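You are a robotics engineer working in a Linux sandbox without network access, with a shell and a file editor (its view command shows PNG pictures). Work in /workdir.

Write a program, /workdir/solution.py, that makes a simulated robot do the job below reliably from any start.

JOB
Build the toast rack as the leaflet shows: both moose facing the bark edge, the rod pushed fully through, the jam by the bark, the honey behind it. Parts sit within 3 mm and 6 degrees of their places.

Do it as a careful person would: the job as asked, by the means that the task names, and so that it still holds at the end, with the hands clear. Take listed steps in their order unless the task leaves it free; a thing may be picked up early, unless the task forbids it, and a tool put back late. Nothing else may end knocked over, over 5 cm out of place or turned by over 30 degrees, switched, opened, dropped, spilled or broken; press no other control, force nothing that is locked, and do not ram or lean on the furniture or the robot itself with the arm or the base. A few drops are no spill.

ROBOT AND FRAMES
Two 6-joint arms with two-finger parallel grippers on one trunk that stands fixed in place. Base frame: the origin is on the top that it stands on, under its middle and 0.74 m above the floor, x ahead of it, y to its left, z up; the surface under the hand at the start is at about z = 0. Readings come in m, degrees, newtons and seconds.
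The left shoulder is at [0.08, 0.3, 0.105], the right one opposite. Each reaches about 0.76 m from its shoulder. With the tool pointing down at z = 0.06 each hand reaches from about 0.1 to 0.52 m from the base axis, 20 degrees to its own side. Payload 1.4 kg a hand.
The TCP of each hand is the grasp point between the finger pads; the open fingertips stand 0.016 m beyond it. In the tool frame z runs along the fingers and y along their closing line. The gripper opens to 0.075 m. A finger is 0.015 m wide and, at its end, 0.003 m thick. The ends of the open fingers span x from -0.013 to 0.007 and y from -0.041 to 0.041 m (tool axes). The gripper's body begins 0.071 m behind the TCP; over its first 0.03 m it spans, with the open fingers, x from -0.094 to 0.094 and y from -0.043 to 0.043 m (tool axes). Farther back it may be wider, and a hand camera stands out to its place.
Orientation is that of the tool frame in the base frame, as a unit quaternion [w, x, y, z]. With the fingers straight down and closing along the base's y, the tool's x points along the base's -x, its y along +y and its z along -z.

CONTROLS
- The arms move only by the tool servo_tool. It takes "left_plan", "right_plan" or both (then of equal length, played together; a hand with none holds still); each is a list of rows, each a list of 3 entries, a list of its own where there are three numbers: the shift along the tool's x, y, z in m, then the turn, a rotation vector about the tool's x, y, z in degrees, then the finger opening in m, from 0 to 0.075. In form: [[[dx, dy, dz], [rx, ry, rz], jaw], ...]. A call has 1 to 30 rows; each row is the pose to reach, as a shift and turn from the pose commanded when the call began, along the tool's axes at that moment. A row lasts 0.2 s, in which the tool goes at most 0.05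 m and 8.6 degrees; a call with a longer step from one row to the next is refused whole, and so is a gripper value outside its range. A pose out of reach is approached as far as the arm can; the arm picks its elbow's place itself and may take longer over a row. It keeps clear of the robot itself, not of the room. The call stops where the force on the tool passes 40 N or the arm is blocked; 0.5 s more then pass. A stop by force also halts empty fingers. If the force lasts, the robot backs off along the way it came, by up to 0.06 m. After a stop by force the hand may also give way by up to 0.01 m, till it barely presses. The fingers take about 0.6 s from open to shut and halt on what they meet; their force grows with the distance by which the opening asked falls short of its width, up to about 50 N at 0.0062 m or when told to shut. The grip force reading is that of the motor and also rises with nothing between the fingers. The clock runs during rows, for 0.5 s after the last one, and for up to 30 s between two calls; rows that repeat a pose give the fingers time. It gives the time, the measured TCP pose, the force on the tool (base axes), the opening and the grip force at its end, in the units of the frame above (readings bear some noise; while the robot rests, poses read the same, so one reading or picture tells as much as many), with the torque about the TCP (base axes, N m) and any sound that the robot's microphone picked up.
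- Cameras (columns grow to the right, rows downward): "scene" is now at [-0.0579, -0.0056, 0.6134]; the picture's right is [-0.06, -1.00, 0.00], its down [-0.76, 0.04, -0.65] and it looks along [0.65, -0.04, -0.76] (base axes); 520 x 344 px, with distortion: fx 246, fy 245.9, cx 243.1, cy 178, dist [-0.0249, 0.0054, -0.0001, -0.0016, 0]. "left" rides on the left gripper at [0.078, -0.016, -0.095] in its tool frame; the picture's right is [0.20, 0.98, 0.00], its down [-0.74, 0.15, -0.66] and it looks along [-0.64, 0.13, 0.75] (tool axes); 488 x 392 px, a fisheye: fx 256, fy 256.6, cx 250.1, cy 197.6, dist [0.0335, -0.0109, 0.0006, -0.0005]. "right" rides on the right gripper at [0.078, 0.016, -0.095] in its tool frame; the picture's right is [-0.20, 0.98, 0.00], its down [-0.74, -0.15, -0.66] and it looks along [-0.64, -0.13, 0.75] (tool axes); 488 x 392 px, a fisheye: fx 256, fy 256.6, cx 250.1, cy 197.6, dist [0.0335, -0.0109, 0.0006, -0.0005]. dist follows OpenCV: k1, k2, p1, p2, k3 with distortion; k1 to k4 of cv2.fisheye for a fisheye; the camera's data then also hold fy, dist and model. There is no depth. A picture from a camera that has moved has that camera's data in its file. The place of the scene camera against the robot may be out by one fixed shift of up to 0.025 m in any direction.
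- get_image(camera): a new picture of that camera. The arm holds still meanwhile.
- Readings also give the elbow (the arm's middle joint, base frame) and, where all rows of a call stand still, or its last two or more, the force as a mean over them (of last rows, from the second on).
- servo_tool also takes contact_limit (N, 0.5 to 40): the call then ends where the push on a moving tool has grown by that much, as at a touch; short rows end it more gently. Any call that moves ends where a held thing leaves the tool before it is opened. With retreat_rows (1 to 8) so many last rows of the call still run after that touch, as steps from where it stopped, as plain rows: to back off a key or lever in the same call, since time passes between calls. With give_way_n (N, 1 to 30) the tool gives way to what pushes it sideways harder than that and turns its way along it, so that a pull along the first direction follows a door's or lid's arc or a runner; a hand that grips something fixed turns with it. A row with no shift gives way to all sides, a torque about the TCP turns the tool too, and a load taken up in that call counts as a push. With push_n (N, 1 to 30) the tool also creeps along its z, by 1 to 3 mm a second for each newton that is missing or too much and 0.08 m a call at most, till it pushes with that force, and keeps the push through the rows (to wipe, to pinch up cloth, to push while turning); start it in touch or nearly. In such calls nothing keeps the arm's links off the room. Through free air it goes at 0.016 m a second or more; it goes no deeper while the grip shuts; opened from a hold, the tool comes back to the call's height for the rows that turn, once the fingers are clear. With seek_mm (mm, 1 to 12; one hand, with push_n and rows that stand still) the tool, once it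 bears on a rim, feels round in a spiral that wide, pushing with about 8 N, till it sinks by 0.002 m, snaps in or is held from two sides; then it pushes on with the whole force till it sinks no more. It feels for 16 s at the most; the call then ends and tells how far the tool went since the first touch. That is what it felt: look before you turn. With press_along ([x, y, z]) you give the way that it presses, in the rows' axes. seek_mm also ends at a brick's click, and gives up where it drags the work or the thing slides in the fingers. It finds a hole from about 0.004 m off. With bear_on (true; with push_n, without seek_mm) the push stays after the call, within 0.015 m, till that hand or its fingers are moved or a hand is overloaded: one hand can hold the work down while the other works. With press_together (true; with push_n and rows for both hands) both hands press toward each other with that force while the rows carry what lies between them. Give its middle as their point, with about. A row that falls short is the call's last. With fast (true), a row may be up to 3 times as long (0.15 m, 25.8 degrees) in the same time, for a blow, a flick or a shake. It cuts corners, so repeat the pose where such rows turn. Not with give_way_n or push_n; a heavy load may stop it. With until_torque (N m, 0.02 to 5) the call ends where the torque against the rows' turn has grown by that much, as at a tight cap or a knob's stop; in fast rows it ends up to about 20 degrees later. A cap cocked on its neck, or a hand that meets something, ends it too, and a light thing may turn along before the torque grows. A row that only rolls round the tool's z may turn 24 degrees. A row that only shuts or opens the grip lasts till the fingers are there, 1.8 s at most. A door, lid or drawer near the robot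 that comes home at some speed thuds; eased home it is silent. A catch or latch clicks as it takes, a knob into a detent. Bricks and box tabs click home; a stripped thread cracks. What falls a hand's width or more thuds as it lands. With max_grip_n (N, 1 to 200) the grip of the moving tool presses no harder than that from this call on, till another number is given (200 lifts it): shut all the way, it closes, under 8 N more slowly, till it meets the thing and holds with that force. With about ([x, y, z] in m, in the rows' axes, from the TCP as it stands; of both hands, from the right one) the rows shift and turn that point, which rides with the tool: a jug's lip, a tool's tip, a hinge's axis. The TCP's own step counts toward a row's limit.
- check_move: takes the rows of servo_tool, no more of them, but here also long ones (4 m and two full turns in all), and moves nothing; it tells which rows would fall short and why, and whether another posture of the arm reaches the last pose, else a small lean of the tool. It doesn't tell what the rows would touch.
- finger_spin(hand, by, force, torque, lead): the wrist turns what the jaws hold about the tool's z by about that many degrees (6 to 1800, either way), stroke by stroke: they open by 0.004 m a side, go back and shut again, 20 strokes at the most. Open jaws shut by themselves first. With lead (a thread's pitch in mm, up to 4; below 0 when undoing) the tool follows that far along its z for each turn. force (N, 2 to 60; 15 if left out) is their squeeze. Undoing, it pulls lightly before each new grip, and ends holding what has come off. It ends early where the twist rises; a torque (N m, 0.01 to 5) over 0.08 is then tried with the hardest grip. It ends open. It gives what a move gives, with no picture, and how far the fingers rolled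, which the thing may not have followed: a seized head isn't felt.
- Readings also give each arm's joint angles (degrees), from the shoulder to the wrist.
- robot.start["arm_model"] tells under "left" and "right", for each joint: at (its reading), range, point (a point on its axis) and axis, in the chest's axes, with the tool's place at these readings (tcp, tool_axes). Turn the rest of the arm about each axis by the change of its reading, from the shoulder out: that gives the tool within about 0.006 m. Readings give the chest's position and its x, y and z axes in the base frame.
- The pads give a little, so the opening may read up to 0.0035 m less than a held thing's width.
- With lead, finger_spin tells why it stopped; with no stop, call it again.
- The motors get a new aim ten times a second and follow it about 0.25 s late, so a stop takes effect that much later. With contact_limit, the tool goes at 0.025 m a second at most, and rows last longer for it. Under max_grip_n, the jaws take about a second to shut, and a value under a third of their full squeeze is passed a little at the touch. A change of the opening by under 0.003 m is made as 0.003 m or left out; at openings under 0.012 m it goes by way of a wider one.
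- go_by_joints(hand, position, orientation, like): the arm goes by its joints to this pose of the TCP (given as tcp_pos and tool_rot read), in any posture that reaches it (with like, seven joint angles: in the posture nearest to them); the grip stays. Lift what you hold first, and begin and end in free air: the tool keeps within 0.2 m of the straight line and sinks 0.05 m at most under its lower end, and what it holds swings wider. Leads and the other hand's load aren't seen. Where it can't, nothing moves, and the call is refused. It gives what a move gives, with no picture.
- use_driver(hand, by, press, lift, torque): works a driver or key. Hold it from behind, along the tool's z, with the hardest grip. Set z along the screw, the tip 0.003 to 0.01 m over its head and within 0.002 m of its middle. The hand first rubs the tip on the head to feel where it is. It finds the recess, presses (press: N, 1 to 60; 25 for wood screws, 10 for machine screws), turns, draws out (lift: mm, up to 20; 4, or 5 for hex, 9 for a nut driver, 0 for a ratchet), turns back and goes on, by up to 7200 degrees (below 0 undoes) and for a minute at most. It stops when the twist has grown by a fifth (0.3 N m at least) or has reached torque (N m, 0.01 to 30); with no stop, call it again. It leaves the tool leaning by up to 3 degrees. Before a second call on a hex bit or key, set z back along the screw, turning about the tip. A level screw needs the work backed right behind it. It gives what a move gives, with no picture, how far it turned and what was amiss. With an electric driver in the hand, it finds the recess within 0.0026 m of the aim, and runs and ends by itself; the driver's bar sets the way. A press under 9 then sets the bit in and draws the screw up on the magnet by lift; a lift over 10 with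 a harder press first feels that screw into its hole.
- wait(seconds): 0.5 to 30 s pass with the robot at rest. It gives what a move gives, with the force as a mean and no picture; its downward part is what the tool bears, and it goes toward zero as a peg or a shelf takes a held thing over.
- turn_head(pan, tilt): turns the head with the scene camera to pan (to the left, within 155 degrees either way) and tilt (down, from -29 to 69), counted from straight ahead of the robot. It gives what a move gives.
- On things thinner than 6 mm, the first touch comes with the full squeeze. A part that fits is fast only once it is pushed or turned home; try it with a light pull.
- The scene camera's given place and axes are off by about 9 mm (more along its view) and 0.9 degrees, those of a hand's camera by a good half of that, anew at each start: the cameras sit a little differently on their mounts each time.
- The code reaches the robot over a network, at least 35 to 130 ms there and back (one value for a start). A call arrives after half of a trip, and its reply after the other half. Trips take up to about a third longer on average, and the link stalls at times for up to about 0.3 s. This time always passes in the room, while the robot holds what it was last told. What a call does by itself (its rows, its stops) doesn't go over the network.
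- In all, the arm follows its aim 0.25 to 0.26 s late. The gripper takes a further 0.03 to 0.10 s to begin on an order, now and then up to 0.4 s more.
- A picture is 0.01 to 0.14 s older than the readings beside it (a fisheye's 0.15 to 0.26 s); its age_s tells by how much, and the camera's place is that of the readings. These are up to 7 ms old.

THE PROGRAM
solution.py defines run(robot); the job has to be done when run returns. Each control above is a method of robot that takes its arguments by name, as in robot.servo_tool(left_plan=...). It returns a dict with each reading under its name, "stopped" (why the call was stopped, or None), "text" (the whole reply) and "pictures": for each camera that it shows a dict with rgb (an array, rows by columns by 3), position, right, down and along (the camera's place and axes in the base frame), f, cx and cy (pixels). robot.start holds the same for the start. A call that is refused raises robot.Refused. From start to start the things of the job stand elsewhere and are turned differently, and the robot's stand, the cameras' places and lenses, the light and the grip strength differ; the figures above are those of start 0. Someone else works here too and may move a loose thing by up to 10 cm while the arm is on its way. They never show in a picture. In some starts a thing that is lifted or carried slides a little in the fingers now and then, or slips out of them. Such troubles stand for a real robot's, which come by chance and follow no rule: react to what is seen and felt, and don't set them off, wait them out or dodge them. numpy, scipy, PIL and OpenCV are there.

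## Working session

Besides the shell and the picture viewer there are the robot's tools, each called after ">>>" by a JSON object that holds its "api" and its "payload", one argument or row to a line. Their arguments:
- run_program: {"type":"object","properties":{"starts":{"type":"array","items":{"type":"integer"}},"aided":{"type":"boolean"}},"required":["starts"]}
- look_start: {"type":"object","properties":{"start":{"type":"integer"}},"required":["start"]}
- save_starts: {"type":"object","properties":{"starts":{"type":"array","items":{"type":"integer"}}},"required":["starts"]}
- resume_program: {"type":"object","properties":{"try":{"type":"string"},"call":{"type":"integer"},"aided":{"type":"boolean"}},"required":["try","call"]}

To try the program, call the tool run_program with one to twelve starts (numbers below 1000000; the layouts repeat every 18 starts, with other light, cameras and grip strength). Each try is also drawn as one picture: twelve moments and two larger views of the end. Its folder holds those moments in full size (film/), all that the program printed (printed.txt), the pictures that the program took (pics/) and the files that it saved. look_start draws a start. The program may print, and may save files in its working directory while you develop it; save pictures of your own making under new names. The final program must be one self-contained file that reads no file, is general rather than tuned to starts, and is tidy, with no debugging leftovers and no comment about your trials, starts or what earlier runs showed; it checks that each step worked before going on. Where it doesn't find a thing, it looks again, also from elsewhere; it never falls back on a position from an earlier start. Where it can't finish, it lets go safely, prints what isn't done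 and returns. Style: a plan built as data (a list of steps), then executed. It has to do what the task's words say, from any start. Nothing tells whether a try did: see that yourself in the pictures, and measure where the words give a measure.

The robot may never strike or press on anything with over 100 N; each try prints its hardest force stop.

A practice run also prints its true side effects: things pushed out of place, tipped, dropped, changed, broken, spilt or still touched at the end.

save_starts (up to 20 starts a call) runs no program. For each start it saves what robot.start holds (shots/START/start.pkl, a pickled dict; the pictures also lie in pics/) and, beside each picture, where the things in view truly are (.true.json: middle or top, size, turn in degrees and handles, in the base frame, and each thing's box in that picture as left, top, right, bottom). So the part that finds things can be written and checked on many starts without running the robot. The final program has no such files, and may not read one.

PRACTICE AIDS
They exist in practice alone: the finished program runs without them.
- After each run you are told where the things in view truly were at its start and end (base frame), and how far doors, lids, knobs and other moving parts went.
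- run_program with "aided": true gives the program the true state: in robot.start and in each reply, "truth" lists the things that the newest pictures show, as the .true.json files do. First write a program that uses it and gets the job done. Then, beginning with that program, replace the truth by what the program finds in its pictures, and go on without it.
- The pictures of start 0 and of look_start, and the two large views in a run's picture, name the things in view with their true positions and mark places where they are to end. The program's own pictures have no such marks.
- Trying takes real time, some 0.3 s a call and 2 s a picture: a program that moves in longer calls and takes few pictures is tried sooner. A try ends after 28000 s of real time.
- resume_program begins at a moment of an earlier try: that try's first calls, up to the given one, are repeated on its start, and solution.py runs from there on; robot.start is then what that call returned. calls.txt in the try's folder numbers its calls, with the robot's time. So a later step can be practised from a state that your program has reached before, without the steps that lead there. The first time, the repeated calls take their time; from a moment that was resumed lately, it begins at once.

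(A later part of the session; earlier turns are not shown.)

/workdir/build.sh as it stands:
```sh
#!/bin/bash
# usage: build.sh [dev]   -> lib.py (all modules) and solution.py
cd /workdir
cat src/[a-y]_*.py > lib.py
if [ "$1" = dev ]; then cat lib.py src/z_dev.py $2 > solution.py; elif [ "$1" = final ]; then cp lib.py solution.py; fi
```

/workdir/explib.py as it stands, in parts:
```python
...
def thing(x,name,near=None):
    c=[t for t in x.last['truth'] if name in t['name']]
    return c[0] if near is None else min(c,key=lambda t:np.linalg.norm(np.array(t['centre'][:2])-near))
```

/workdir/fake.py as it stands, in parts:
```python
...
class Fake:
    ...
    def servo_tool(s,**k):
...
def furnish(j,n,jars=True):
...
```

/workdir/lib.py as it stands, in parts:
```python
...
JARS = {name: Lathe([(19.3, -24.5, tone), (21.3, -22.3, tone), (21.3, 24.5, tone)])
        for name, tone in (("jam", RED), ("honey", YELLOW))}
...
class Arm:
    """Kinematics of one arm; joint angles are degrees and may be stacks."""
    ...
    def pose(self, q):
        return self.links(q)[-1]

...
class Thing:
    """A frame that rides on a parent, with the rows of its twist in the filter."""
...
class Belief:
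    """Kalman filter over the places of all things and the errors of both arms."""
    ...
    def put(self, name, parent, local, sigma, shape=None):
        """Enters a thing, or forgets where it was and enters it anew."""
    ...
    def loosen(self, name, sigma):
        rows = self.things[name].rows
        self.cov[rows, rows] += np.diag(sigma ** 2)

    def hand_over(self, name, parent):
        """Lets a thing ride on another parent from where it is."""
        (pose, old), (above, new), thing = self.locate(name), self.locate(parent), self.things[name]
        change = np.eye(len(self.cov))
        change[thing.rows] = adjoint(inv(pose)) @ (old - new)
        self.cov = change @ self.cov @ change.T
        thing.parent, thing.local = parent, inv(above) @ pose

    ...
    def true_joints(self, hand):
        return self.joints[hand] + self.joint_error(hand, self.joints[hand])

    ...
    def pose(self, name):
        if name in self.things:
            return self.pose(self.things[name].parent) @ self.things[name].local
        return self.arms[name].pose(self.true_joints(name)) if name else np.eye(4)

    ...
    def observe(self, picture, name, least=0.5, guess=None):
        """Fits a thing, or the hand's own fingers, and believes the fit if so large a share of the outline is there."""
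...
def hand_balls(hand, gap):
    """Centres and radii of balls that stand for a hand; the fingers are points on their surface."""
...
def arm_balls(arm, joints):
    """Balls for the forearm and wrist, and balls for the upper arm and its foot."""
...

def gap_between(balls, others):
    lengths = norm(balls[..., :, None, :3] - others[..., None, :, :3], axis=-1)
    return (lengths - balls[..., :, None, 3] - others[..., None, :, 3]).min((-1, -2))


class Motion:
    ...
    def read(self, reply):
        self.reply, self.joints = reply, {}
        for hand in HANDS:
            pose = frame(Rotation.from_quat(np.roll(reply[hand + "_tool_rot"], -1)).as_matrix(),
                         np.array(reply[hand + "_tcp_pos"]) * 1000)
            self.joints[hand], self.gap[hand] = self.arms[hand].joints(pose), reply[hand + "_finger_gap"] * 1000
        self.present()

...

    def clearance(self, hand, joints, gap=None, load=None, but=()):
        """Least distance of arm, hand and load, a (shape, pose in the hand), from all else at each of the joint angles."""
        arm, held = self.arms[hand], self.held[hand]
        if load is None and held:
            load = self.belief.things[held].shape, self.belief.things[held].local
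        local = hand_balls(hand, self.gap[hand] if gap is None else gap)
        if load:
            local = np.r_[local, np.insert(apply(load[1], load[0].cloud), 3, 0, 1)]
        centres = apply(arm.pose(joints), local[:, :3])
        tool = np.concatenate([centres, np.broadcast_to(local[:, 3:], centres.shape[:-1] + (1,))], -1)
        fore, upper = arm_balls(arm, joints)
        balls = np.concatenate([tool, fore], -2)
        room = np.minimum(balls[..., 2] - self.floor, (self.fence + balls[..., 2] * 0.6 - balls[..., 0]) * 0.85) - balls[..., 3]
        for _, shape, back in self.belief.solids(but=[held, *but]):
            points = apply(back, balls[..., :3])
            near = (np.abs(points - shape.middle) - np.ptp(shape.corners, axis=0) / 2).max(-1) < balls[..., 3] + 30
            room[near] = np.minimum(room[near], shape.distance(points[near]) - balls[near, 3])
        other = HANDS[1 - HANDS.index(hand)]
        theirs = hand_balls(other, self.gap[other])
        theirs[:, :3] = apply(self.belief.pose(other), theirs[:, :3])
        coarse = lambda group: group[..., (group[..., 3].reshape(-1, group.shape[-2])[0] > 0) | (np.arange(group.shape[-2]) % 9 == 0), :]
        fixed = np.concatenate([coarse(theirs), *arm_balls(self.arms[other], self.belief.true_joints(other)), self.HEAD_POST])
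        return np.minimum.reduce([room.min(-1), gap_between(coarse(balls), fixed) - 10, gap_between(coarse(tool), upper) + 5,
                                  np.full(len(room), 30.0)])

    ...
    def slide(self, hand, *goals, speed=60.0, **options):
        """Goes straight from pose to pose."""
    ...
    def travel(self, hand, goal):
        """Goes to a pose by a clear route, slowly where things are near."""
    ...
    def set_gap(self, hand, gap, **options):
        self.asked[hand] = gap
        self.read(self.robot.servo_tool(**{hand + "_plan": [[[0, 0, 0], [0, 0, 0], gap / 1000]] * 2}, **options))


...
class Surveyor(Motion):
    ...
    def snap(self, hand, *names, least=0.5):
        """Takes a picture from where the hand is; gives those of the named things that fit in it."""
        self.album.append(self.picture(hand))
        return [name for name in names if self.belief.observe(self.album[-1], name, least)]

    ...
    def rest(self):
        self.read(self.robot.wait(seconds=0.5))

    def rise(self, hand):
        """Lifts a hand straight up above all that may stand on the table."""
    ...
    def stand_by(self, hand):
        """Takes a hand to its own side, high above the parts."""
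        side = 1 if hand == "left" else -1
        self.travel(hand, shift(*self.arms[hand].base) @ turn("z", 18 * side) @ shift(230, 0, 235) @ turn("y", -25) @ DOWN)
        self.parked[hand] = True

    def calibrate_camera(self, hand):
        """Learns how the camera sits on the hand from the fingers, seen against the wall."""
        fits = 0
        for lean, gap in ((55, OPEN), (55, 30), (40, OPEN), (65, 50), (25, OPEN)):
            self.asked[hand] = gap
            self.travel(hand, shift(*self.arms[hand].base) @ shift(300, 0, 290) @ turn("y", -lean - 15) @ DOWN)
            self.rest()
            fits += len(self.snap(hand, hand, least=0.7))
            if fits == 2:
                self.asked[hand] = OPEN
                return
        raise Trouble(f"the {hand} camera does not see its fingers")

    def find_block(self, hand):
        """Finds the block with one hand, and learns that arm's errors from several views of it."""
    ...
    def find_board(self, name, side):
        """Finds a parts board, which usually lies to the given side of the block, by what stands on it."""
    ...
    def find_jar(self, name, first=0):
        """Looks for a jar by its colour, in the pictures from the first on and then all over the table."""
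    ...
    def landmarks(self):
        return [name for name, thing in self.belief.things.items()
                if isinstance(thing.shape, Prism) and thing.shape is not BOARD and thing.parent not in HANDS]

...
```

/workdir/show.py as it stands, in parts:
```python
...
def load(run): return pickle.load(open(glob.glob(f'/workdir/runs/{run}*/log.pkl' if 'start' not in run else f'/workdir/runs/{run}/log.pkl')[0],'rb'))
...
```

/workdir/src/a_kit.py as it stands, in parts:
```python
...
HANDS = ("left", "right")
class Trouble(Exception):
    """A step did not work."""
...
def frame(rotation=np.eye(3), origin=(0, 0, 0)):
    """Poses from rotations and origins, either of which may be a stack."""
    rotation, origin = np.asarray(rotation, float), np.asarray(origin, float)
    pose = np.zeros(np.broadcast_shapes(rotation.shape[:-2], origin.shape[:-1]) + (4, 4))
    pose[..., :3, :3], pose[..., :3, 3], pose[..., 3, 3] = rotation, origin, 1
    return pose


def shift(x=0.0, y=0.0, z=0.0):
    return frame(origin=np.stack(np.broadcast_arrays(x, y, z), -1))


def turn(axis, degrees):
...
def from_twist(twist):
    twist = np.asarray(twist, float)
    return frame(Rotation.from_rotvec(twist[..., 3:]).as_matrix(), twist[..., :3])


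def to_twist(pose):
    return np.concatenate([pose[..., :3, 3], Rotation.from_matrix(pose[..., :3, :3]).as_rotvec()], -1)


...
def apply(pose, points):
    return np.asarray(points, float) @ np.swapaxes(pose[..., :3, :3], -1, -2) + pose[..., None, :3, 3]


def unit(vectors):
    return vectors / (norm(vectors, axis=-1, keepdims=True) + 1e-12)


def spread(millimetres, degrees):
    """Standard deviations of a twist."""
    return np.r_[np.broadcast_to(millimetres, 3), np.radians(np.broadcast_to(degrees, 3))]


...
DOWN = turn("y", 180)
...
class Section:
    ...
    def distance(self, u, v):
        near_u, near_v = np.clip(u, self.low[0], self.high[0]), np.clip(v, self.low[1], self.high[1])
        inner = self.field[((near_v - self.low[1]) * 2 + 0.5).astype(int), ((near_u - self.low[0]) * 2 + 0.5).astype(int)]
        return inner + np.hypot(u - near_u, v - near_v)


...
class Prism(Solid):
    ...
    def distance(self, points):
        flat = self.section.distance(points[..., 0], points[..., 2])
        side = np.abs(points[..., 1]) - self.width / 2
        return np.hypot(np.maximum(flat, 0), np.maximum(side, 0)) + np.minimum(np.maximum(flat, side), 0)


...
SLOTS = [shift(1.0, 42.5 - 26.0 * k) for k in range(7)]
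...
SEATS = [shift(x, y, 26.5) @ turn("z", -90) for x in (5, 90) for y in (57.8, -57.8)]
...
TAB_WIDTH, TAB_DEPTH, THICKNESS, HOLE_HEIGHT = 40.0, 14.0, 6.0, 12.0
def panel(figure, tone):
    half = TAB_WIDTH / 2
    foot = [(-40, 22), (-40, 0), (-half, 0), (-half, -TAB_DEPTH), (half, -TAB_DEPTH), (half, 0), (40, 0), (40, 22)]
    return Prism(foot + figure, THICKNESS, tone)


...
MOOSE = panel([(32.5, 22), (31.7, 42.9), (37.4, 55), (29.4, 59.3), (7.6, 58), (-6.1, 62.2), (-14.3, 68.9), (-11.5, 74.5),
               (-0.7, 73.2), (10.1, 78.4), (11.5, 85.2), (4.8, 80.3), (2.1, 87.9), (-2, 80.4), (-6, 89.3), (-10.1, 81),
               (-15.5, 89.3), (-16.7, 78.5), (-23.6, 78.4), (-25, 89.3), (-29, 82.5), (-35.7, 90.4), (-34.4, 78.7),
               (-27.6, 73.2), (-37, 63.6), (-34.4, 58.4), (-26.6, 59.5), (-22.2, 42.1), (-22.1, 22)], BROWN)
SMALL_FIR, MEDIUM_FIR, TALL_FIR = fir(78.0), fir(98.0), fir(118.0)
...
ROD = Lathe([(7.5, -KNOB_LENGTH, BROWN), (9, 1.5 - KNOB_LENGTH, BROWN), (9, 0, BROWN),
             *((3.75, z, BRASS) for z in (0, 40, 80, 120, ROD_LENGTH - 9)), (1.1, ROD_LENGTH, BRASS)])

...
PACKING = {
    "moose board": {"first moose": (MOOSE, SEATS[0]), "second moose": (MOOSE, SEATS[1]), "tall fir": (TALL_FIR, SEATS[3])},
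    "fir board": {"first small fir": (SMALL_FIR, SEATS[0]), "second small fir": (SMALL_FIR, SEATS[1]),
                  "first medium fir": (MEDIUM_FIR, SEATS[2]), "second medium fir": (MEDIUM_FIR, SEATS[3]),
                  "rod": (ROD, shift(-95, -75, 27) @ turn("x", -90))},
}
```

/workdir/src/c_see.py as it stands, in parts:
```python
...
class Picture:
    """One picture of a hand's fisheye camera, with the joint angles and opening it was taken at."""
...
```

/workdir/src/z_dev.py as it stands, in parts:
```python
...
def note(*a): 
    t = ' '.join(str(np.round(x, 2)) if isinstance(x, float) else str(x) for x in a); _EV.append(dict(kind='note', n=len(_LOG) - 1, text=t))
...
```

```bash
cd /workdir; sed -i 's/(3.75, z, BRASS)/(3.8, z, BRASS)/' src/a_kit.py; cat > src/h_hold.py <<'EOF'


# ---------------------------------------------------------------- taking and leaving

UP = np.array([0.0, 0.0, 1.0])

# Openings for coming to a thing, for holding it and for leaving it, and how far it is lifted out of its place.
Handling = namedtuple("Handling", "coming width leaving lift")
PANEL = Handling(32.0, THICKNESS, 13.0, TAB_DEPTH + 6)


class Handler(Surveyor):
    """Takes things up and lets them go."""

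    def margins(self, hand, name, pose, grips, gap, lift):
        """How well each grip suits a thing at a pose: 1 is roomy, and below 0 it cannot be done."""
        arm, shape = self.arms[hand], self.belief.things[name].shape
        joints = arm.joints(pose @ grips)
        leeway = np.minimum(self.leeway(hand, joints), self.leeway(hand, arm.joints(shift(z=lift) @ pose @ grips)))
        margins, balls = (leeway - 2.5) / 10, hand_balls(hand, gap)
        usable = np.flatnonzero(margins > 0)
        if len(usable):
            own = (shape.distance(apply(grips[usable], balls[:, :3])) - balls[:, 3])
            body = own[:, balls[:, 3] > 0].min(1)
            room = np.minimum(self.clearance(hand, joints[usable], gap, but=[name], alone=True), body)
            margins[usable] = np.minimum(margins[usable], np.where(own.min(1) > 1, (room - 1.5) / 6, -1))
        return np.minimum(margins, 1)

    def way_out(self, hand, tool, gap=None, load=None, room=16.0):
        """The pose, straight up or back from a tight spot, at which the hand has room to travel."""
        arm, lengths, best = self.arms[hand], np.arange(0, 130, 5.0), (-np.inf, tool)
        for way in (UP, unit(UP - tool[:3, 2]), -tool[:3, 2], unit(-tool[:3, 2] * (1, 1, 0.3))):
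            tools = frame(origin=way * lengths[:, None]) @ tool
            joints = arm.joints(tools)
            count = np.cumprod(self.leeway(hand, joints) > 1.5).sum()
            if count:
                rooms = self.clearance(hand, joints[:count], gap, load)
                free = np.cumprod(rooms >= min(rooms[0], 8) - 0.7) > 0
                merits = np.where(free, np.minimum(rooms, room) - lengths[:count] / 60 + way[2], -np.inf)
                best = max(best, (merits.max(), tools[merits.argmax()]), key=lambda entry: entry[0])
        return best[1]

    def look(self, hand, *names):
        """Refreshes the places of the named things and of all that stands near; gives those of the named that were seen."""
        eye = self.belief.pose(hand + " camera")[:3, 3]
        near = [name for name in self.landmarks() if name not in names and norm(self.belief.pose(name)[:3, 3] - eye) < 300]
        self.rest()
        seen = self.snap(hand, *names, least=0.55)
        for name in near:
            self.belief.observe(self.album[-1], name, 0.75)
        return seen

    def holding(self, hand, handling):
        return handling.width - 4 < self.gap[hand] < handling.width + 2

    def take(self, hand, name, grip, handling):
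        """Grips a thing, with the tool at the given pose in its frame, and lifts it out of its place."""
        belief = self.belief
        tool = lambda: belief.pose(name) @ grip
        self.make_way(hand)
        self.asked[hand] = handling.coming
        self.travel(hand, self.way_out(hand, tool(), handling.leaving))
        self.look(hand, name)
        self.slide(hand, tool(), speed=50)
        for _ in range(3):
            self.look(hand, name)
            if norm(to_twist(inv(tool()) @ belief.pose(hand)) / spread((3, 1.2, 3), 1.5), np.inf) < 1:
                break
            self.slide(hand, tool(), speed=30)
        self.set_gap(hand, 0.0)
        if not self.holding(hand, handling):
            raise Trouble(f"the fingers missed the {name}")
        place = belief.pose(name)
        local = inv(belief.pose(hand)) @ place
        across = local[:3, 1] * np.sign(local[1, 1])
        local = from_twist(np.r_[0, 0, 0, np.cross(across, (0, 1, 0))]) @ local
        local[1, 3] = 0
        belief.put(name, hand, local, spread((0.8, 0.3, 0.8), (0.3, 0.8, 0.3)))
        self.held[hand] = name
        self.slide(hand, frame(origin=place[:3, 2] * handling.lift) @ belief.pose(hand), speed=25)

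    def leave(self, hand, handling, parent):
        """Opens the fingers a little and draws the hand away; the thing then rides on the parent."""
        name, self.held[hand] = self.held[hand], None
        self.belief.hand_over(name, parent)
        self.set_gap(hand, handling.leaving)
        self.slide(hand, self.way_out(hand, self.belief.pose(hand)), speed=50)
EOF
cat > src/i_panel.py <<'EOF'


# ---------------------------------------------------------------- panels

# A place for a panel: what it stands in, and its pose there.
Place = namedtuple("Place", "parent local")


def panel_grips(shape):
    """Tool poses on a panel's faces, and how little each is liked."""
    top = shape.corners[:, 2].max()
    spots = [(0, 49), (-18, 56), (-22, 67)] if shape is MOOSE else [(0, z) for z in np.arange(46, top - 14, 7)]
    table = np.array([(x, z, side, tilt) for x, z in spots for side in (0, 180) for tilt in range(-20, 75, 5)]).T
    x, z, side, tilt = table
    grips = shift(x, 0, z) @ turn("z", side) @ turn("y", -tilt) @ DOWN
    return grips, np.abs(tilt - 25) / 250 + (z + np.abs(x)) / 400


class PanelFitter(Handler):
    """Moves panels from seat to slot."""

    def pose_at(self, place):
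        return self.belief.pose(place.parent) @ place.local

    def free_seats(self):
        standing = [self.belief.pose(name)[:3, 3] for name in self.landmarks() if name != "block"]
        places = [Place(board, seat) for board in PACKING for seat in SEATS]
        return [place for place in places if norm(standing - self.pose_at(place)[:3, 3], axis=1).min() > 15]

    def transfers(self, name, goal):
        """The best moves that take a panel to a slot, by way of free seats if need be: their margin and (hand, grip, place)."""
        shape = self.belief.things[name].shape
        grips, dislikes = panel_grips(shape)
        turned = lambda place: [place, Place(place.parent, place.local @ turn("z", 180))]

        def rate(pose, gap):
            return np.concatenate([self.margins(hand, name, pose, grips, gap, PANEL.lift) for hand in HANDS])

        def link(taking, place, leaving):
            margins = np.minimum(taking, leaving)
            best = np.argmax(np.where(margins > 0, margins - np.tile(dislikes, 2), -9))
            return margins[best], [(HANDS[best // len(grips)], grips[best % len(grips)], place)]

        ends = [(place, rate(self.pose_at(place), PANEL.leaving)) for place in turned(goal)[:1 if shape is MOOSE else 2]]
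        fronts, stops, best = [(1.0, [], rate(self.belief.pose(name), PANEL.coming))], None, (-1.0, [])
        for detours in range(3):
            for so_far, moves, taking in fronts:
                for end in ends:
                    margin, last = link(taking, *end)
                    best = max(best, (min(margin, so_far) * 0.3 ** detours, moves + last), key=lambda entry: entry[0])
            if best[0] > 0.3 ** (detours + 1):
                break
            stops = stops or [(place, rate(self.pose_at(place), PANEL.coming)) for seat in self.free_seats() for place in turned(seat)]
            fronts = [max(((min(so_far, margin), moves + last, stop[1]) for so_far, moves, taking in fronts
                           for margin, last in [link(taking, *stop)]), key=lambda entry: entry[0]) for stop in stops]
        return best

    def offset(self, name, place):
        """The twist from a place to a panel."""
        return to_twist(inv(self.pose_at(place)) @ self.belief.pose(name))

    def insert(self, hand, place):
        """Lines the tab of the held panel up over a slot and presses it home."""
        belief, name = self.belief, self.held[hand]
        tool = lambda height: self.pose_at(place) @ shift(z=height) @ inv(belief.things[name].local)
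        self.travel(hand, self.way_out(hand, tool(PANEL.lift)))
        belief.loosen(name, spread((1.5, 0.1, 1.5), (0.1, 2, 0.1)))
        self.look(hand, place.parent, name)
        for attempt in range(3):
            self.slide(hand, tool(PANEL.lift), speed=50)
            for _ in range(4):
                self.look(hand, place.parent, name)
                tip = to_twist(inv(self.pose_at(place)) @ belief.pose(name) @ shift(z=-TAB_DEPTH))
                note("hover", tip * (1, 1, 1, 57.3, 57.3, 57.3))
                if norm((tip - (0, 0, 4, 0, 0, 0)) / spread((0.6, 0.5, 2.5), (1.2, 1.0, 0.7)), np.inf) < 1:
                    break
                self.slide(hand, tool(TAB_DEPTH + 3), speed=25)
            down = belief.pose(hand)[:3, :3].T @ -UP
            self.read(self.robot.servo_tool(**{hand + "_plan": [[[0, 0, 0], [0, 0, 0], 0.0]] * 3}, push_n=10, seek_mm=3,
                                            press_along=list(down)))
            note("seek", self.offset(name, place) * (1, 1, 1, 57.3, 57.3, 57.3))
            self.look(hand, place.parent, name)
            note("seen", self.offset(name, place) * (1, 1, 1, 57.3, 57.3, 57.3))
            if self.offset(name, place)[2] < 3:
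                return
        raise Trouble(f"the {name} did not go into its slot")

    def fit_panel(self, shape, slot):
        belief, goal = self.belief, Place("block", SLOTS[slot])
        loose = [name for name, thing in belief.things.items() if thing.shape is shape and thing.parent != "block"]
        loose.sort(key=lambda name: -norm(self.offset(name, Place("block", SLOTS[3]))[:3]))
        options = [(name, *self.transfers(name, goal)) for name in loose]
        name, margin, moves = max(options, key=lambda option: min(option[1], 0.4))
        if margin <= 0:
            raise Trouble(f"no grip takes the {name} to slot {slot + 1}")
        note("plan", name, margin, [(h, g[:3, 3], round(np.degrees(np.arccos(-g[2, 2]))), p.parent) for h, g, p in moves])
        for hand, grip, place in moves:
            self.take(hand, name, grip, PANEL)
            self.insert(hand, place)
            self.leave(hand, PANEL, place.parent)
            belief.put(name, place.parent, place.local, spread((0.5, 0.5, 0.5), (1.5, 0.5, 0.7)))
            note("placed", name, self.look(hand, name), self.offset(name, place) * (1, 1, 1, 57.3, 57.3, 57.3))
EOF
python - <<'EOF'
p='/workdir/src/f_move.py'; s=open(p).read()
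s=s.replace("def clearance(self, hand, joints, gap=None, load=None, but=()):","def clearance(self, hand, joints, gap=None, load=None, but=(), alone=False):")
a=s.index("        other = HANDS[1 - HANDS.index(hand)]\n        theirs"); b=s.index("        return np.minimum.reduce")
s=s[:a]+'''        other, fixed = other_hand(hand), self.HEAD_POST
        if not alone:
            theirs = hand_balls(other, self.gap[other])
            theirs[:, :3] = apply(self.belief.pose(other), theirs[:, :3])
            fixed = np.concatenate([coarse(theirs), *arm_balls(self.arms[other], self.belief.true_joints(other)), fixed])
'''+s[b:]
s=s.replace('''def gap_between(''','''def other_hand(hand):
    return HANDS[1 - HANDS.index(hand)]


def coarse(balls):
    """All true balls, but only some of the points."""
    radii = balls[..., 3].reshape(-1, balls.shape[-2])[0]
    return balls[..., (radii > 0) | (np.arange(len(radii)) % 9 == 0), :]


def gap_between(''')
open(p,'w').write(s)
p='/workdir/src/g_look.py'; s=open(p).read()
s=s.replace('''        other = HANDS[1 - HANDS.index(hand)]
        if not self.parked[other]:
            self.stand_by(other)
''','''        self.make_way(hand)
''')
s=s.replace('''    def calibrate_camera(''','''    def make_way(self, hand):
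        """Takes the other hand out of the way unless it holds something."""
        other = other_hand(hand)
        if not self.parked[other] and not self.held[other]:
            self.stand_by(other)

    def calibrate_camera(''')
open(p,'w').write(s)
EOF
./build.sh; cat > t5.py <<'EOF'
from fake import *
import lib
lib.note=lambda *a:None
for n in map(int,sys.argv[1:]):
    r=Fake(n); j=PanelFitter(r); furnish(j,n); j.floor=0; j.fence=j.belief.pose('moose board')[0,3]+150; b=j.belief; line=f'{n:2d} '; t=time.process_time()
    for shape,slot in [(MOOSE,0),(SMALL_FIR,1),(SMALL_FIR,5),(MEDIUM_FIR,2),(MEDIUM_FIR,4),(TALL_FIR,3),(MOOSE,6)]:
        goal=Place('block',SLOTS[slot]); loose=[name for name, thing in b.things.items() if thing.shape is shape and thing.parent != "block"]
        loose.sort(key=lambda name: -norm(j.offset(name, Place("block", SLOTS[3]))[:3]))
        name,margin,moves=max([(name,*j.transfers(name,goal)) for name in loose],key=lambda o:min(o[1],.4))
        line+=f"| {name[0]} {margin:.2f} "+' '.join(f"{h[0]}z{g[2,3]:.0f}t{np.degrees(np.arcsin(-g[2,0])):.0f}" for h,g,p in moves)
        b.put(name,'block',SLOTS[slot],spread(.1,.1))
    print(line,round(time.process_time()-t,1))
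EOF
python t5.py $(seq 0 17)
```

```text
 0 | f 1.00 lz49t20| s 0.20 rz60t10| f 1.00 rz46t15| s 0.98 rz60t30| f 1.00 rz67t25| t 1.00 rz81t70| s 1.00 lz56t35 1.3
 1 | s 1.00 lz49t5| f 0.24 lz60t5| s 1.00 lz46t30| s 1.00 rz60t65| f 1.00 lz67t25| t 1.00 lz81t25| f 0.30 lz49t5 lz56t25 1.5
 2 | s 0.99 lz49t-5| f 0.31 lz60t5| s 1.00 lz46t25| s 1.00 rz60t65| f 1.00 lz67t25| t 1.00 lz81t25| f 0.30 lz49t20 rz56t25 1.3
 3 | f 0.77 lz49t-5| f 0.09 lz53t25 lz60t5| s 1.00 rz46t25| s 1.00 rz67t25| f 1.00 lz60t45| t 0.60 lz74t25| s 1.00 lz56t15 1.2
 4 | s 1.00 lz49t15| f 0.09 lz46t20 lz60t5| s 1.00 rz46t25| s 0.68 rz53t35| f 1.00 lz60t40| t 0.86 lz81t25| f 0.30 lz49t15 lz56t25 1.7
 5 | s 0.83 lz49t-5| f 0.31 lz60t5| s 1.00 lz46t25| s 1.00 lz81t40| f 1.00 lz67t25| t 1.00 lz81t25| f 0.30 lz49t25 rz56t25 1.4
 6 | f 0.81 lz49t-5| f 0.09 lz53t25 lz60t5| s 1.00 rz46t20| s 1.00 rz60t30| f 1.00 lz60t35| t 0.60 lz74t5| s 1.00 lz56t15 1.2
 7 | s 1.00 lz49t15| f 0.09 lz46t20 lz60t5| s 1.00 rz46t15| s 1.00 rz60t30| f 1.00 rz67t25| t 1.00 lz81t25| f 0.30 lz49t15 lz56t20 1.6
 8 | f 1.00 lz49t20| f 0.09 lz60t35 lz60t5| s 1.00 rz46t25| s 0.98 rz60t30| f 1.00 rz67t25| t 1.00 rz95t70| s 1.00 lz56t25 1.3
 9 | s 0.46 lz49t-5| f 0.20 lz60t10| s 1.00 lz46t30| f 1.00 lz60t30| s 1.00 lz60t50| t 1.00 lz81t25| f 0.30 lz49t20 rz56t30 1.6
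10 | f 1.00 lz49t20| s 0.20 rz60t10| f 1.00 rz46t15| s 0.93 rz60t25| f 1.00 rz60t30| t 1.00 rz74t65| s 0.66 lz49t55 1.2
11 | f 0.70 lz49t-5| f 0.09 lz53t25 lz60t5| s 1.00 rz46t25| s 0.88 rz60t30| f 1.00 lz60t35| t 0.68 lz74t30| s 1.00 lz56t15 1.2
12 | f 1.00 lz49t5| f 0.09 lz53t30 lz60t5| s 1.00 rz46t25| s 0.93 rz60t20| f 1.00 lz60t50| t 0.56 lz74t25| s 1.00 lz56t25 1.3
13 | f 1.00 lz49t20| s 0.20 rz60t10| f 1.00 rz46t15| s 1.00 rz67t25| f 1.00 rz67t25| t 1.00 rz74t65| s 0.30 lz49t15 rz56t60 1.8
14 | f 1.00 lz49t20| s 0.20 rz60t10| f 1.00 rz46t10| s 0.94 rz60t25| f 1.00 lz74t60| t 1.00 rz81t65| s 1.00 lz56t30 1.2
15 | f 0.77 lz49t-5| f 0.09 lz53t25 lz60t5| s 1.00 lz46t45| s 1.00 rz60t30| f 1.00 lz60t45| t 0.60 lz74t25| s 1.00 lz56t15 1.1
16 | f 1.00 lz49t20| s 0.20 rz60t10| f 1.00 lz46t40| s 0.98 rz60t30| f 1.00 rz67t25| t 1.00 rz74t65| s 1.00 lz56t35 1.3
17 | f 1.00 lz49t20| s 0.31 rz60t5| f 1.00 lz46t45| s 0.93 rz60t20| f 1.00 lz60t60| t 1.00 rz74t65| s 1.00 lz56t25 1.1
```

```bash
cd /workdir; sed -i 's/np.arange(46, top - 14, 7)/np.arange(46, top - 7, 6)/' src/i_panel.py; ./build.sh; python t5.py 0 3 4 12 13; cat > src/j_rod.py <<'EOF'
EOF
cat >> src/z_dev.py <<'EOF'
def _dump(j, tag):
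    b = j.belief; shapes = {id(v): k for k, v in globals().items() if isinstance(v, Solid)}
    th = {n: (t.parent, t.local, n if n in JARS else shapes.get(id(t.shape)), t.rows) for n, t in b.things.items()}
    keep = {k: v for k, v in j.__dict__.items() if k not in ('robot', 'arms', 'belief', 'album', 'reply', 'rng')}
    _pk.dump(dict(things=th, cov=b.cov, errors=b.errors, joints=b.joints, attrs=keep, start={k: _START[0][k] for k in ('arm_model', 'chest position')}), open(f'cp_{tag}_{len(_LOG) - 1}.pkl', 'wb'))
_START = []
def _restore(cls, robot):
    S = _pk.loads(_CP); j = cls.__new__(cls); _JOB.append(j); _START.append(S['start']); j.__dict__.update(S['attrs']); j.robot = robot; j.album = []; j.rng = np.random.default_rng(0)
    j.arms = {h: Arm(S['start'], h) for h in HANDS}; b = j.belief = Belief(j.arms); b.cov, b.errors, b.joints = S['cov'], S['errors'], S['joints']
    b.things = {n: Thing(p, l, JARS.get(s) or globals().get(s or ''), r) for n, (p, l, s, r) in S['things'].items()}; j.rest(); return j
def survey(cls, robot):
    if '_CP' in globals(): return _restore(cls, robot)
    j = cls(robot); _START.append(robot.start)
    for h in HANDS: j.rise(h)
    for h in HANDS: j.calibrate_camera(h)
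    for h in HANDS: j.find_block(h)
    j.find_board('moose board',1); j.find_board('fir board',-1)
    j.floor=65; j.fence=j.belief.pose('moose board')[0,3]+150
    for n in JARS: j.find_jar(n)
    j.floor=0; _dump(j, 'survey'); return j
EOF
cat > build.sh <<'EOF'
#!/bin/bash
# usage: build.sh [dev [xN.py [checkpoint]]|final]   -> lib.py (all modules) and solution.py
cd /workdir
cat src/[a-y]_*.py > lib.py
if [ "$1" = dev ]; then cat lib.py src/z_dev.py $2 > solution.py
  if [ -n "$3" ]; then python -c "
import base64,zlib,sys;print('import base64 as _b\n_CP=_z.decompress(_b.b64decode(%r))'%base64.b64encode(zlib.compress(open('$3','rb').read())))" >> solution.py; fi
elif [ "$1" = final ]; then cp lib.py solution.py; fi
EOF
cat > x2.py <<'EOF'
def experiment(robot):
    j=survey(PanelFitter,robot)
    for shape,slot in [(MOOSE,0),(SMALL_FIR,1),(SMALL_FIR,5),(MEDIUM_FIR,2),(MEDIUM_FIR,4),(TALL_FIR,3),(MOOSE,6)]:
        j.fit_panel(shape,slot); _dump(j,f'slot{slot}')
EOF
./build.sh dev x2.py
```

```text
 0 | f 1.00 lz49t20| s 0.66 rz70t15| f 1.00 rz46t15| s 1.00 rz64t25| f 1.00 rz64t25| t 1.00 rz76t70| s 1.00 lz56t35 1.3
 3 | f 0.77 lz49t-5| s 0.57 rz70t30| f 1.00 lz46t25| s 1.00 rz64t25| f 1.00 lz58t45| t 0.63 lz76t25| s 1.00 lz56t15 1.2
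 4 | s 1.00 lz49t15| f 0.55 lz70t25| s 1.00 rz46t25| s 0.70 rz58t25| f 1.00 lz58t40| t 0.93 lz76t35| f 0.30 lz49t15 lz56t25 1.5
12 | f 1.00 lz49t5| s 0.55 rz70t25| f 1.00 lz46t35| s 0.88 rz64t20| f 1.00 lz58t50| t 0.56 lz76t10| s 1.00 lz56t25 1.3
13 | f 1.00 lz49t20| s 0.71 rz70t10| f 1.00 rz46t15| s 1.00 rz64t25| f 1.00 rz64t25| t 1.00 rz76t65| s 0.30 lz49t15 rz56t60 1.7
```

>>> {"api": "run_program", "payload": {
  "starts": [0],
  "aided": true
}}

```text
start 0: the program ran to its end; ended at 256 s after 155 calls; force stops 0; side effects: none; picture: runs/010_start0/film.png
truly, at the start (base frame, m): slotted maple block middle [0.34, -0.002, 0.017], turned -85.0 degrees; moose end panel middle [0.346, 0.351, 0.065], turned -87.0 degrees; small fir divider middle [0.34, -0.219, 0.058], turned -86.0 degrees; medium fir divider middle [0.425, -0.214, 0.068], turned -86.0 degrees; tall fir divider middle [0.437, 0.24, 0.078], turned -87.0 degrees; medium fir divider middle [0.432, -0.33, 0.068], turned -86.0 degrees; small fir divider middle [0.347, -0.335, 0.058], turned -86.0 degrees; moose end panel middle [0.352, 0.236, 0.065], turned -87.0 degrees; brass tie rod middle [0.244, -0.284, 0.027], turned -86.0 degrees; mini jam jar middle [0.177, 0.186, 0.025], turned -101.0 degrees; mini honey jar middle [0.299, 0.381, 0.035], turned -130.0 degrees; moose parts board middle [0.344, 0.293, 0.013], turned -87.0 degrees; fir parts board middle [0.339, -0.278, 0.014], turned -86.0 degrees; leaflet middle [0.597, 0.001, 0.133], turned -91.0 degrees; cracker pack middle [0.28, -0.637, 0.011], turned -88.0 degrees; marshmallow pack middle [0.18, -0.653, 0.012], turned -94.0 degrees
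truly, at the end (base frame, m): slotted maple block middle [0.34, -0.002, 0.017], turned -85.0 degrees; moose end panel middle [0.346, 0.351, 0.065], turned -87.0 degrees; small fir divider middle [0.34, -0.219, 0.058], turned -86.0 degrees; medium fir divider middle [0.425, -0.214, 0.068], turned -86.0 degrees; tall fir divider middle [0.437, 0.24, 0.078], turned -87.0 degrees; medium fir divider middle [0.432, -0.33, 0.068], turned -86.0 degrees; small fir divider middle [0.347, -0.335, 0.058], turned -86.0 degrees; moose end panel middle [0.352, 0.236, 0.065], turned -87.0 degrees; brass tie rod middle [0.244, -0.284, 0.027], turned -86.0 degrees; mini jam jar middle [0.177, 0.186, 0.025], turned -101.0 degrees; mini honey jar middle [0.299, 0.381, 0.035], turned -130.0 degrees; fir parts board middle [0.339, -0.278, 0.014], turned -86.0 degrees; moose parts board middle [0.344, 0.293, 0.013], turned -87.0 degrees; cracker pack middle [0.28, -0.637, 0.011], turned -88.0 degrees; leaflet middle [0.597, 0.001, 0.133], turned -91.0 degrees
Traceback (most recent call last):
  File "solution.py", line 1353, in run
    try: (globals().get('experiment') or _run)(_Rec(robot))
         ~~~~~~~~~~~~~~~~~~~~~~~~~~~~~~~~~~~~~^^^^^^^^^^^^^
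  File "solution.py", line 1377, in experiment
    j=survey(PanelFitter,robot)
  File "solution.py", line 1374, in survey
    for n in JARS: j.find_jar(n)
                   ~~~~~~~~~~^^^
  File "solution.py", line 1103, in find_jar
    raise Trouble(f"the {name} was not found")
<run_path>.Trouble: the honey was not found

cpu 12 calls 156
```

```bash
cd /workdir; python show.py 010 list 60 200 | grep -E "jam|honey"; python show.py 010 range 64 125
```

```text
77 p71 l jam ok 56 0.82 m3 [ 2.5 -3.3  0.8 -8.3 -4.6  0. ]
77 p74 l jam ok 47 0.47 m3 [ 0.5  2.2  0.9  0.6 -0.1 -0.2]
77 p77 l jam ok 44 0.59 m3 [ 0.4  0.4 -1.3  0.3  0.1  0.1]
86 p80 l honey ok 37 0.45 m8 [-2.   3.1  5.5  9.6  9.1  0. ]
86 p83 l honey NO 28 0.27 m4 [-2.1 -1.  -0.2 -0.9  0.2  0.1]
86 p86 l honey NO 30 0.32 m1 [ 0.5 -0.9 -0.2 -0.2 -0.3 -0.1]
86 p80 l honey NO 34 0.39 m6 [  0.7   3.3   3.3 -13.1  -4.6  -0.1]
86 p83 l honey NO 38 0.40 m13 [  2.3   7.5   5.5 -11.3   9.5  -0.1]
86 p86 l honey ok 43 0.51 m12 [  2.4   7.3   4.6 -13.6  -5.5   0. ]
86 p80 l honey NO 28 0.42 m18 [ 0.6  1.  12.8  5.2  7.2  0.1]
86 p83 l honey NO 20 0.28 m8 [-7.7  2.5 -1.9  7.   6.5  0.1]
86 p86 l honey NO 24 0.35 m5 [ 2.9  2.2 -3.2 11.5 -3.1 -0. ]
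96 p90 r honey NO 10 0.22 m1 [ 2.6  0.2 -1.1  0.5  5.3  0.1]
96 p93 r honey NO 6 0.15 m1 [ 0.6 -0.   0.3  4.2  4.1  0. ]
96 p96 r honey NO 14 0.25 m1 [-2.7  0.5 -0.4  3.   4.  -0.1]
96 p90 r honey NO 8 0.17 m5 [ 2.8 -5.6 -3.   3.2 -0.4  0. ]
96 p93 r honey NO 17 0.20 m2 [-2.9 -0.6  1.7  5.   6.9 -0.1]
96 p96 r honey NO 0 0.00 m0 [ 0. -0.  0.  0.  0.  0.]
96 p90 r honey NO 13 0.33 m11 [  5.2  -7.7   1.4  -3.  -10.1   0.1]
96 p93 r honey NO 10 0.20 m7 [ 3.1  0.5 -6.5  3.1 -8.5  0.1]
96 p96 r honey NO 1 0.02 m0 [ 1.2  0.4 -1.3  0.2 -0.1  0.1]
105 p99 r honey NO 2 0.04 m0 [-1.4  0.2 -0.   1.6  1.2 -0. ]
105 p102 r honey NO 16 0.36 m2 [ 0.4 -2.1 -3.9 -1.7  4.1 -0. ]
105 p105 r honey NO 12 0.27 m15 [  3.9 -10.9  -1.2  -4.6   5.    0. ]
105 p99 r honey NO 16 0.20 m2 [-1.5 -1.8 -2.2 -4.   5.4 -0.1]
105 p102 r honey NO 0 0.00 m0 [ 0.  0.  0. -0.  0.  0.]
105 p105 r honey NO 14 0.23 m11 [ -4.   -1.5  -0.7 -20.9   5.5  -0.2]
105 p99 r honey NO 2 0.04 m2 [ 2.2 -0.   1.8 -1.6 -7.3  0.1]
105 p102 r honey NO 16 0.36 m3 [ 2.  -3.2 -1.9  2.3 -5.9  0. ]
105 p105 r honey NO 10 0.26 m6 [  3.7   0.1   0.9 -12.5  -9.4   0.2]
114 p108 r honey NO 22 0.28 m2 [-0.4 -3.2 -0.4 -6.5  0.7 -0. ]
114 p111 r honey NO 34 0.37 m1 [-1.1  0.   0.9  2.6  5.2 -0.1]
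114 p114 r honey NO 5 0.09 m1 [ 3.8  0.8 -1.   1.4 -0.8  0.1]
114 p108 r honey NO 17 0.40 m2 [ 0.5 -2.2 -1.4 -6.6  4.2 -0. ]
114 p111 r honey NO 19 0.30 m1 [-0.7 -1.7  0.1 -5.1  2.9 -0.1]
114 p114 r honey NO 3 0.06 m1 [-2.2 -1.3  1.1 -0.   1.8 -0.1]
114 p108 r honey NO 7 0.12 m2 [-4.4 -1.3  0.9 -1.6 -0.3 -0.2]
114 p111 r honey NO 7 0.11 m2 [-1.   1.3  1.5 -2.7  8.6  0. ]
114 p114 r honey NO 20 0.23 m2 [ 1.3  1.7 -1.8 -4.3 -8.1  0.1]
152 p146 r honey NO 16 0.28 m23 [  7.1 -12.8   3.3  -1.5   3.2   0.1]
152 p149 r honey NO 12 0.16 m1 [ 1.5 -1.3 -0.9  1.   5.   0. ]
152 p152 r honey NO 9 0.19 m17 [ 6.1 -9.   7.1 -6.6  2.8  0.3]
152 p146 r honey NO 18 0.33 m13 [ 4.7 -4.5  7.9 10.5  6.2  0.2]
152 p149 r honey NO 2 0.04 m0 [ 1.4 -0.4 -0.1 -1.   1.1  0.1]
152 p152 r honey NO 12 0.26 m3 [ 0.9  0.  -3.6 -0.2  7.8 -0. ]
152 p146 r honey NO 11 0.26 m6 [  1.3   1.4   5.4   5.  -10.6   0.1]
152 p149 r honey NO 2 0.04 m3 [-3.9  3.6  2.2  2.6 -2.5 -0.1]
152 p152 r honey NO 13 0.30 m3 [ 2.2 -0.8 -3.6 -0.6 -7.5  0. ]
```

View /workdir/v/a.png

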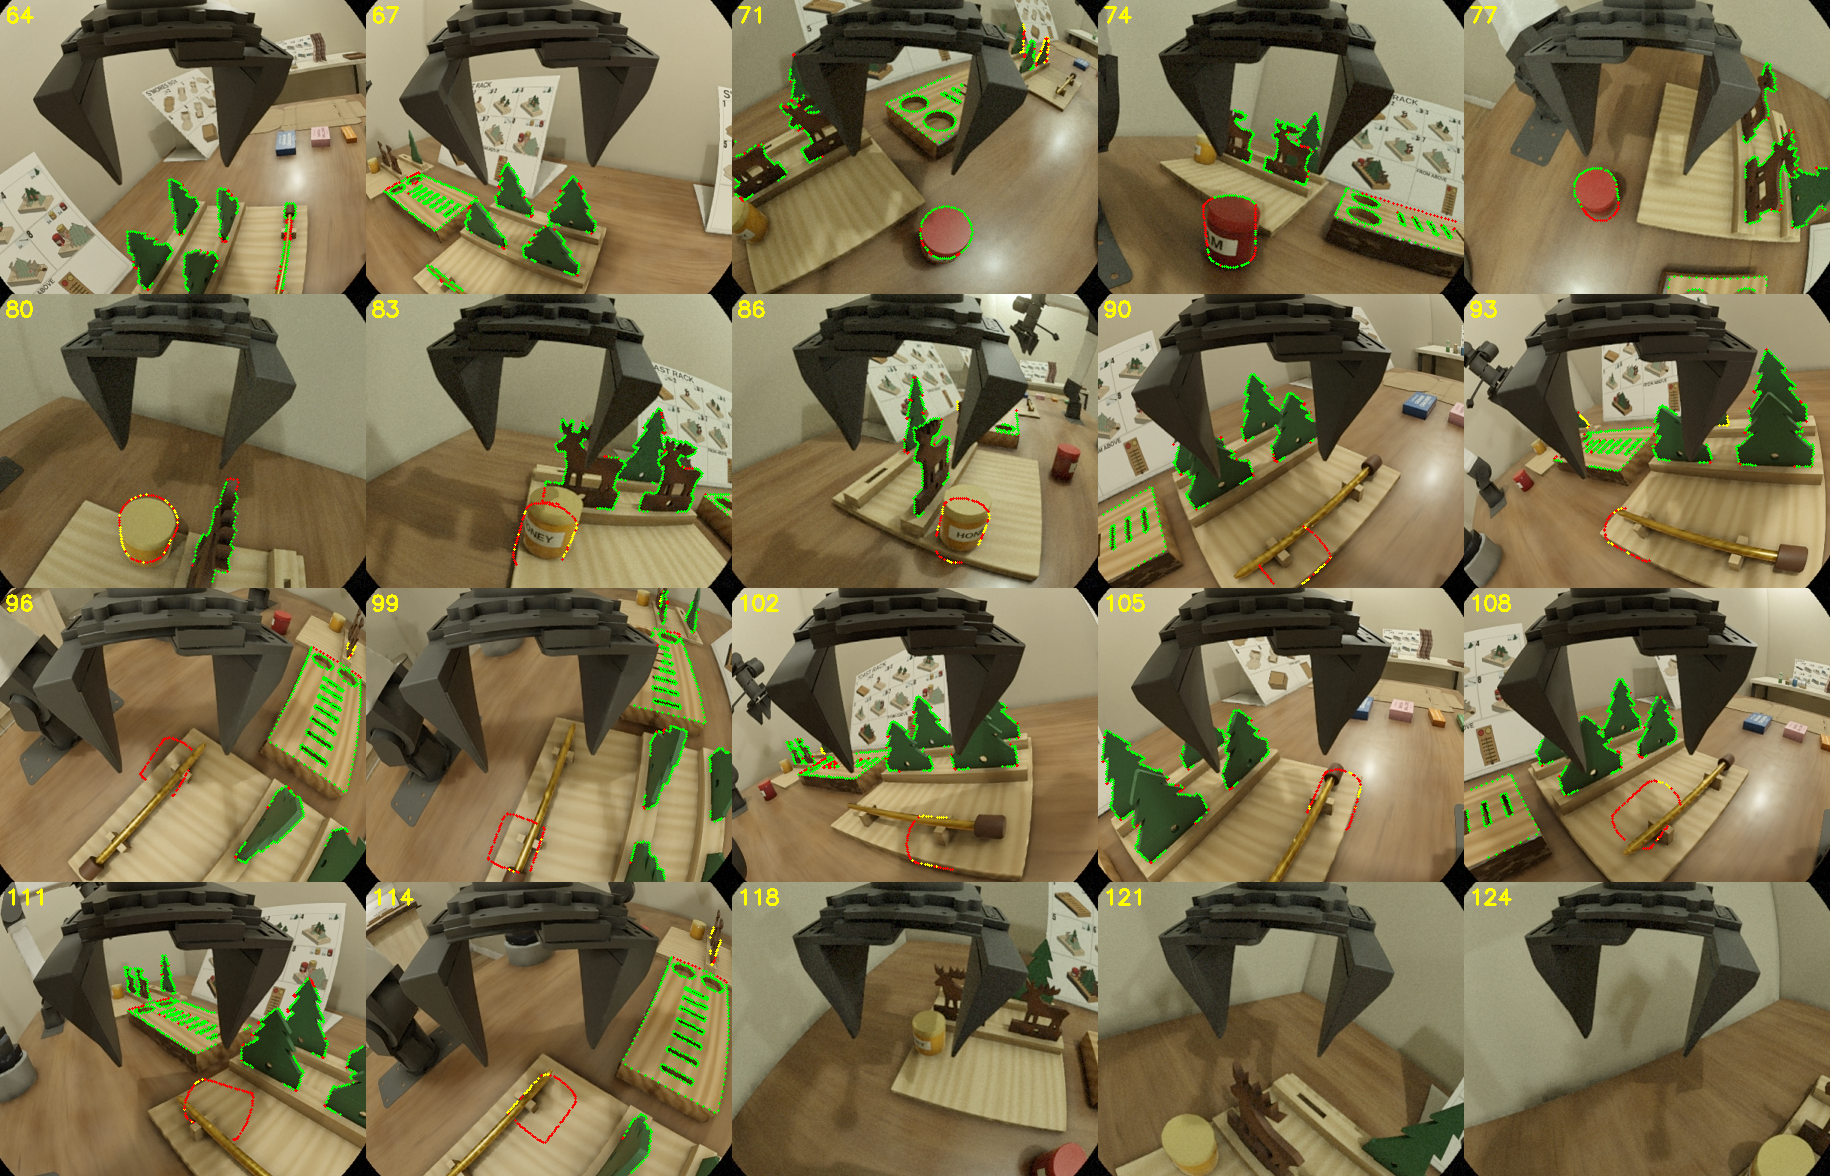

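```bash
cd /workdir; cat > tones.py <<'EOF'
from rect import *
def crops(items,maps,half=55,s=2.4):
    rows=[]
    for run,n,(u,v) in items:
        D=load(run); p=Picture(list(D['log'][n][2]['pictures'].values())[0],'left',None,75); u,v=int(488-u/.75),int(392-v/.75); u=np.clip(u,half,488-half); v=np.clip(v,half,392-half)
        r,g,b=np.moveaxis(np.log(p.rgb+6),-1,0); ims=[(255*(p.rgb[:,:,::-1]/255)**.7)]
        for f in maps:
            m=f(r,g,b); ims.append(cv2.applyColorMap(np.clip(m*255,0,255).astype(np.uint8),cv2.COLORMAP_TURBO))
        rows.append(np.vstack([cv2.resize(i[v-half:v+half,u-half:u+half][::-1,::-1].astype(np.uint8),None,fx=s,fy=s,interpolation=cv2.INTER_LINEAR) for i in ims]))
    cv2.imwrite('v/a.png',np.hstack(rows))
if __name__=='__main__':
  crops([('010',80,(148,232)),('010',83,(184,230)),('010',86,(232,222)),('010',74,(132,230)),('009_start16',127,(160,235)),('009_start16',124,(135,232)),('009_start1',86,(205,232))],
      [lambda r,g,b:(g-b)/1.6,lambda r,g,b:(r-g)/1.,lambda r,g,b:(g-b-1.5*np.abs(r-g-.15))/1.2,lambda r,g,b:((g-b)-1.5*(r-g)+.3)/1.3])
EOF
python tones.py
```

```text
(no output)
```

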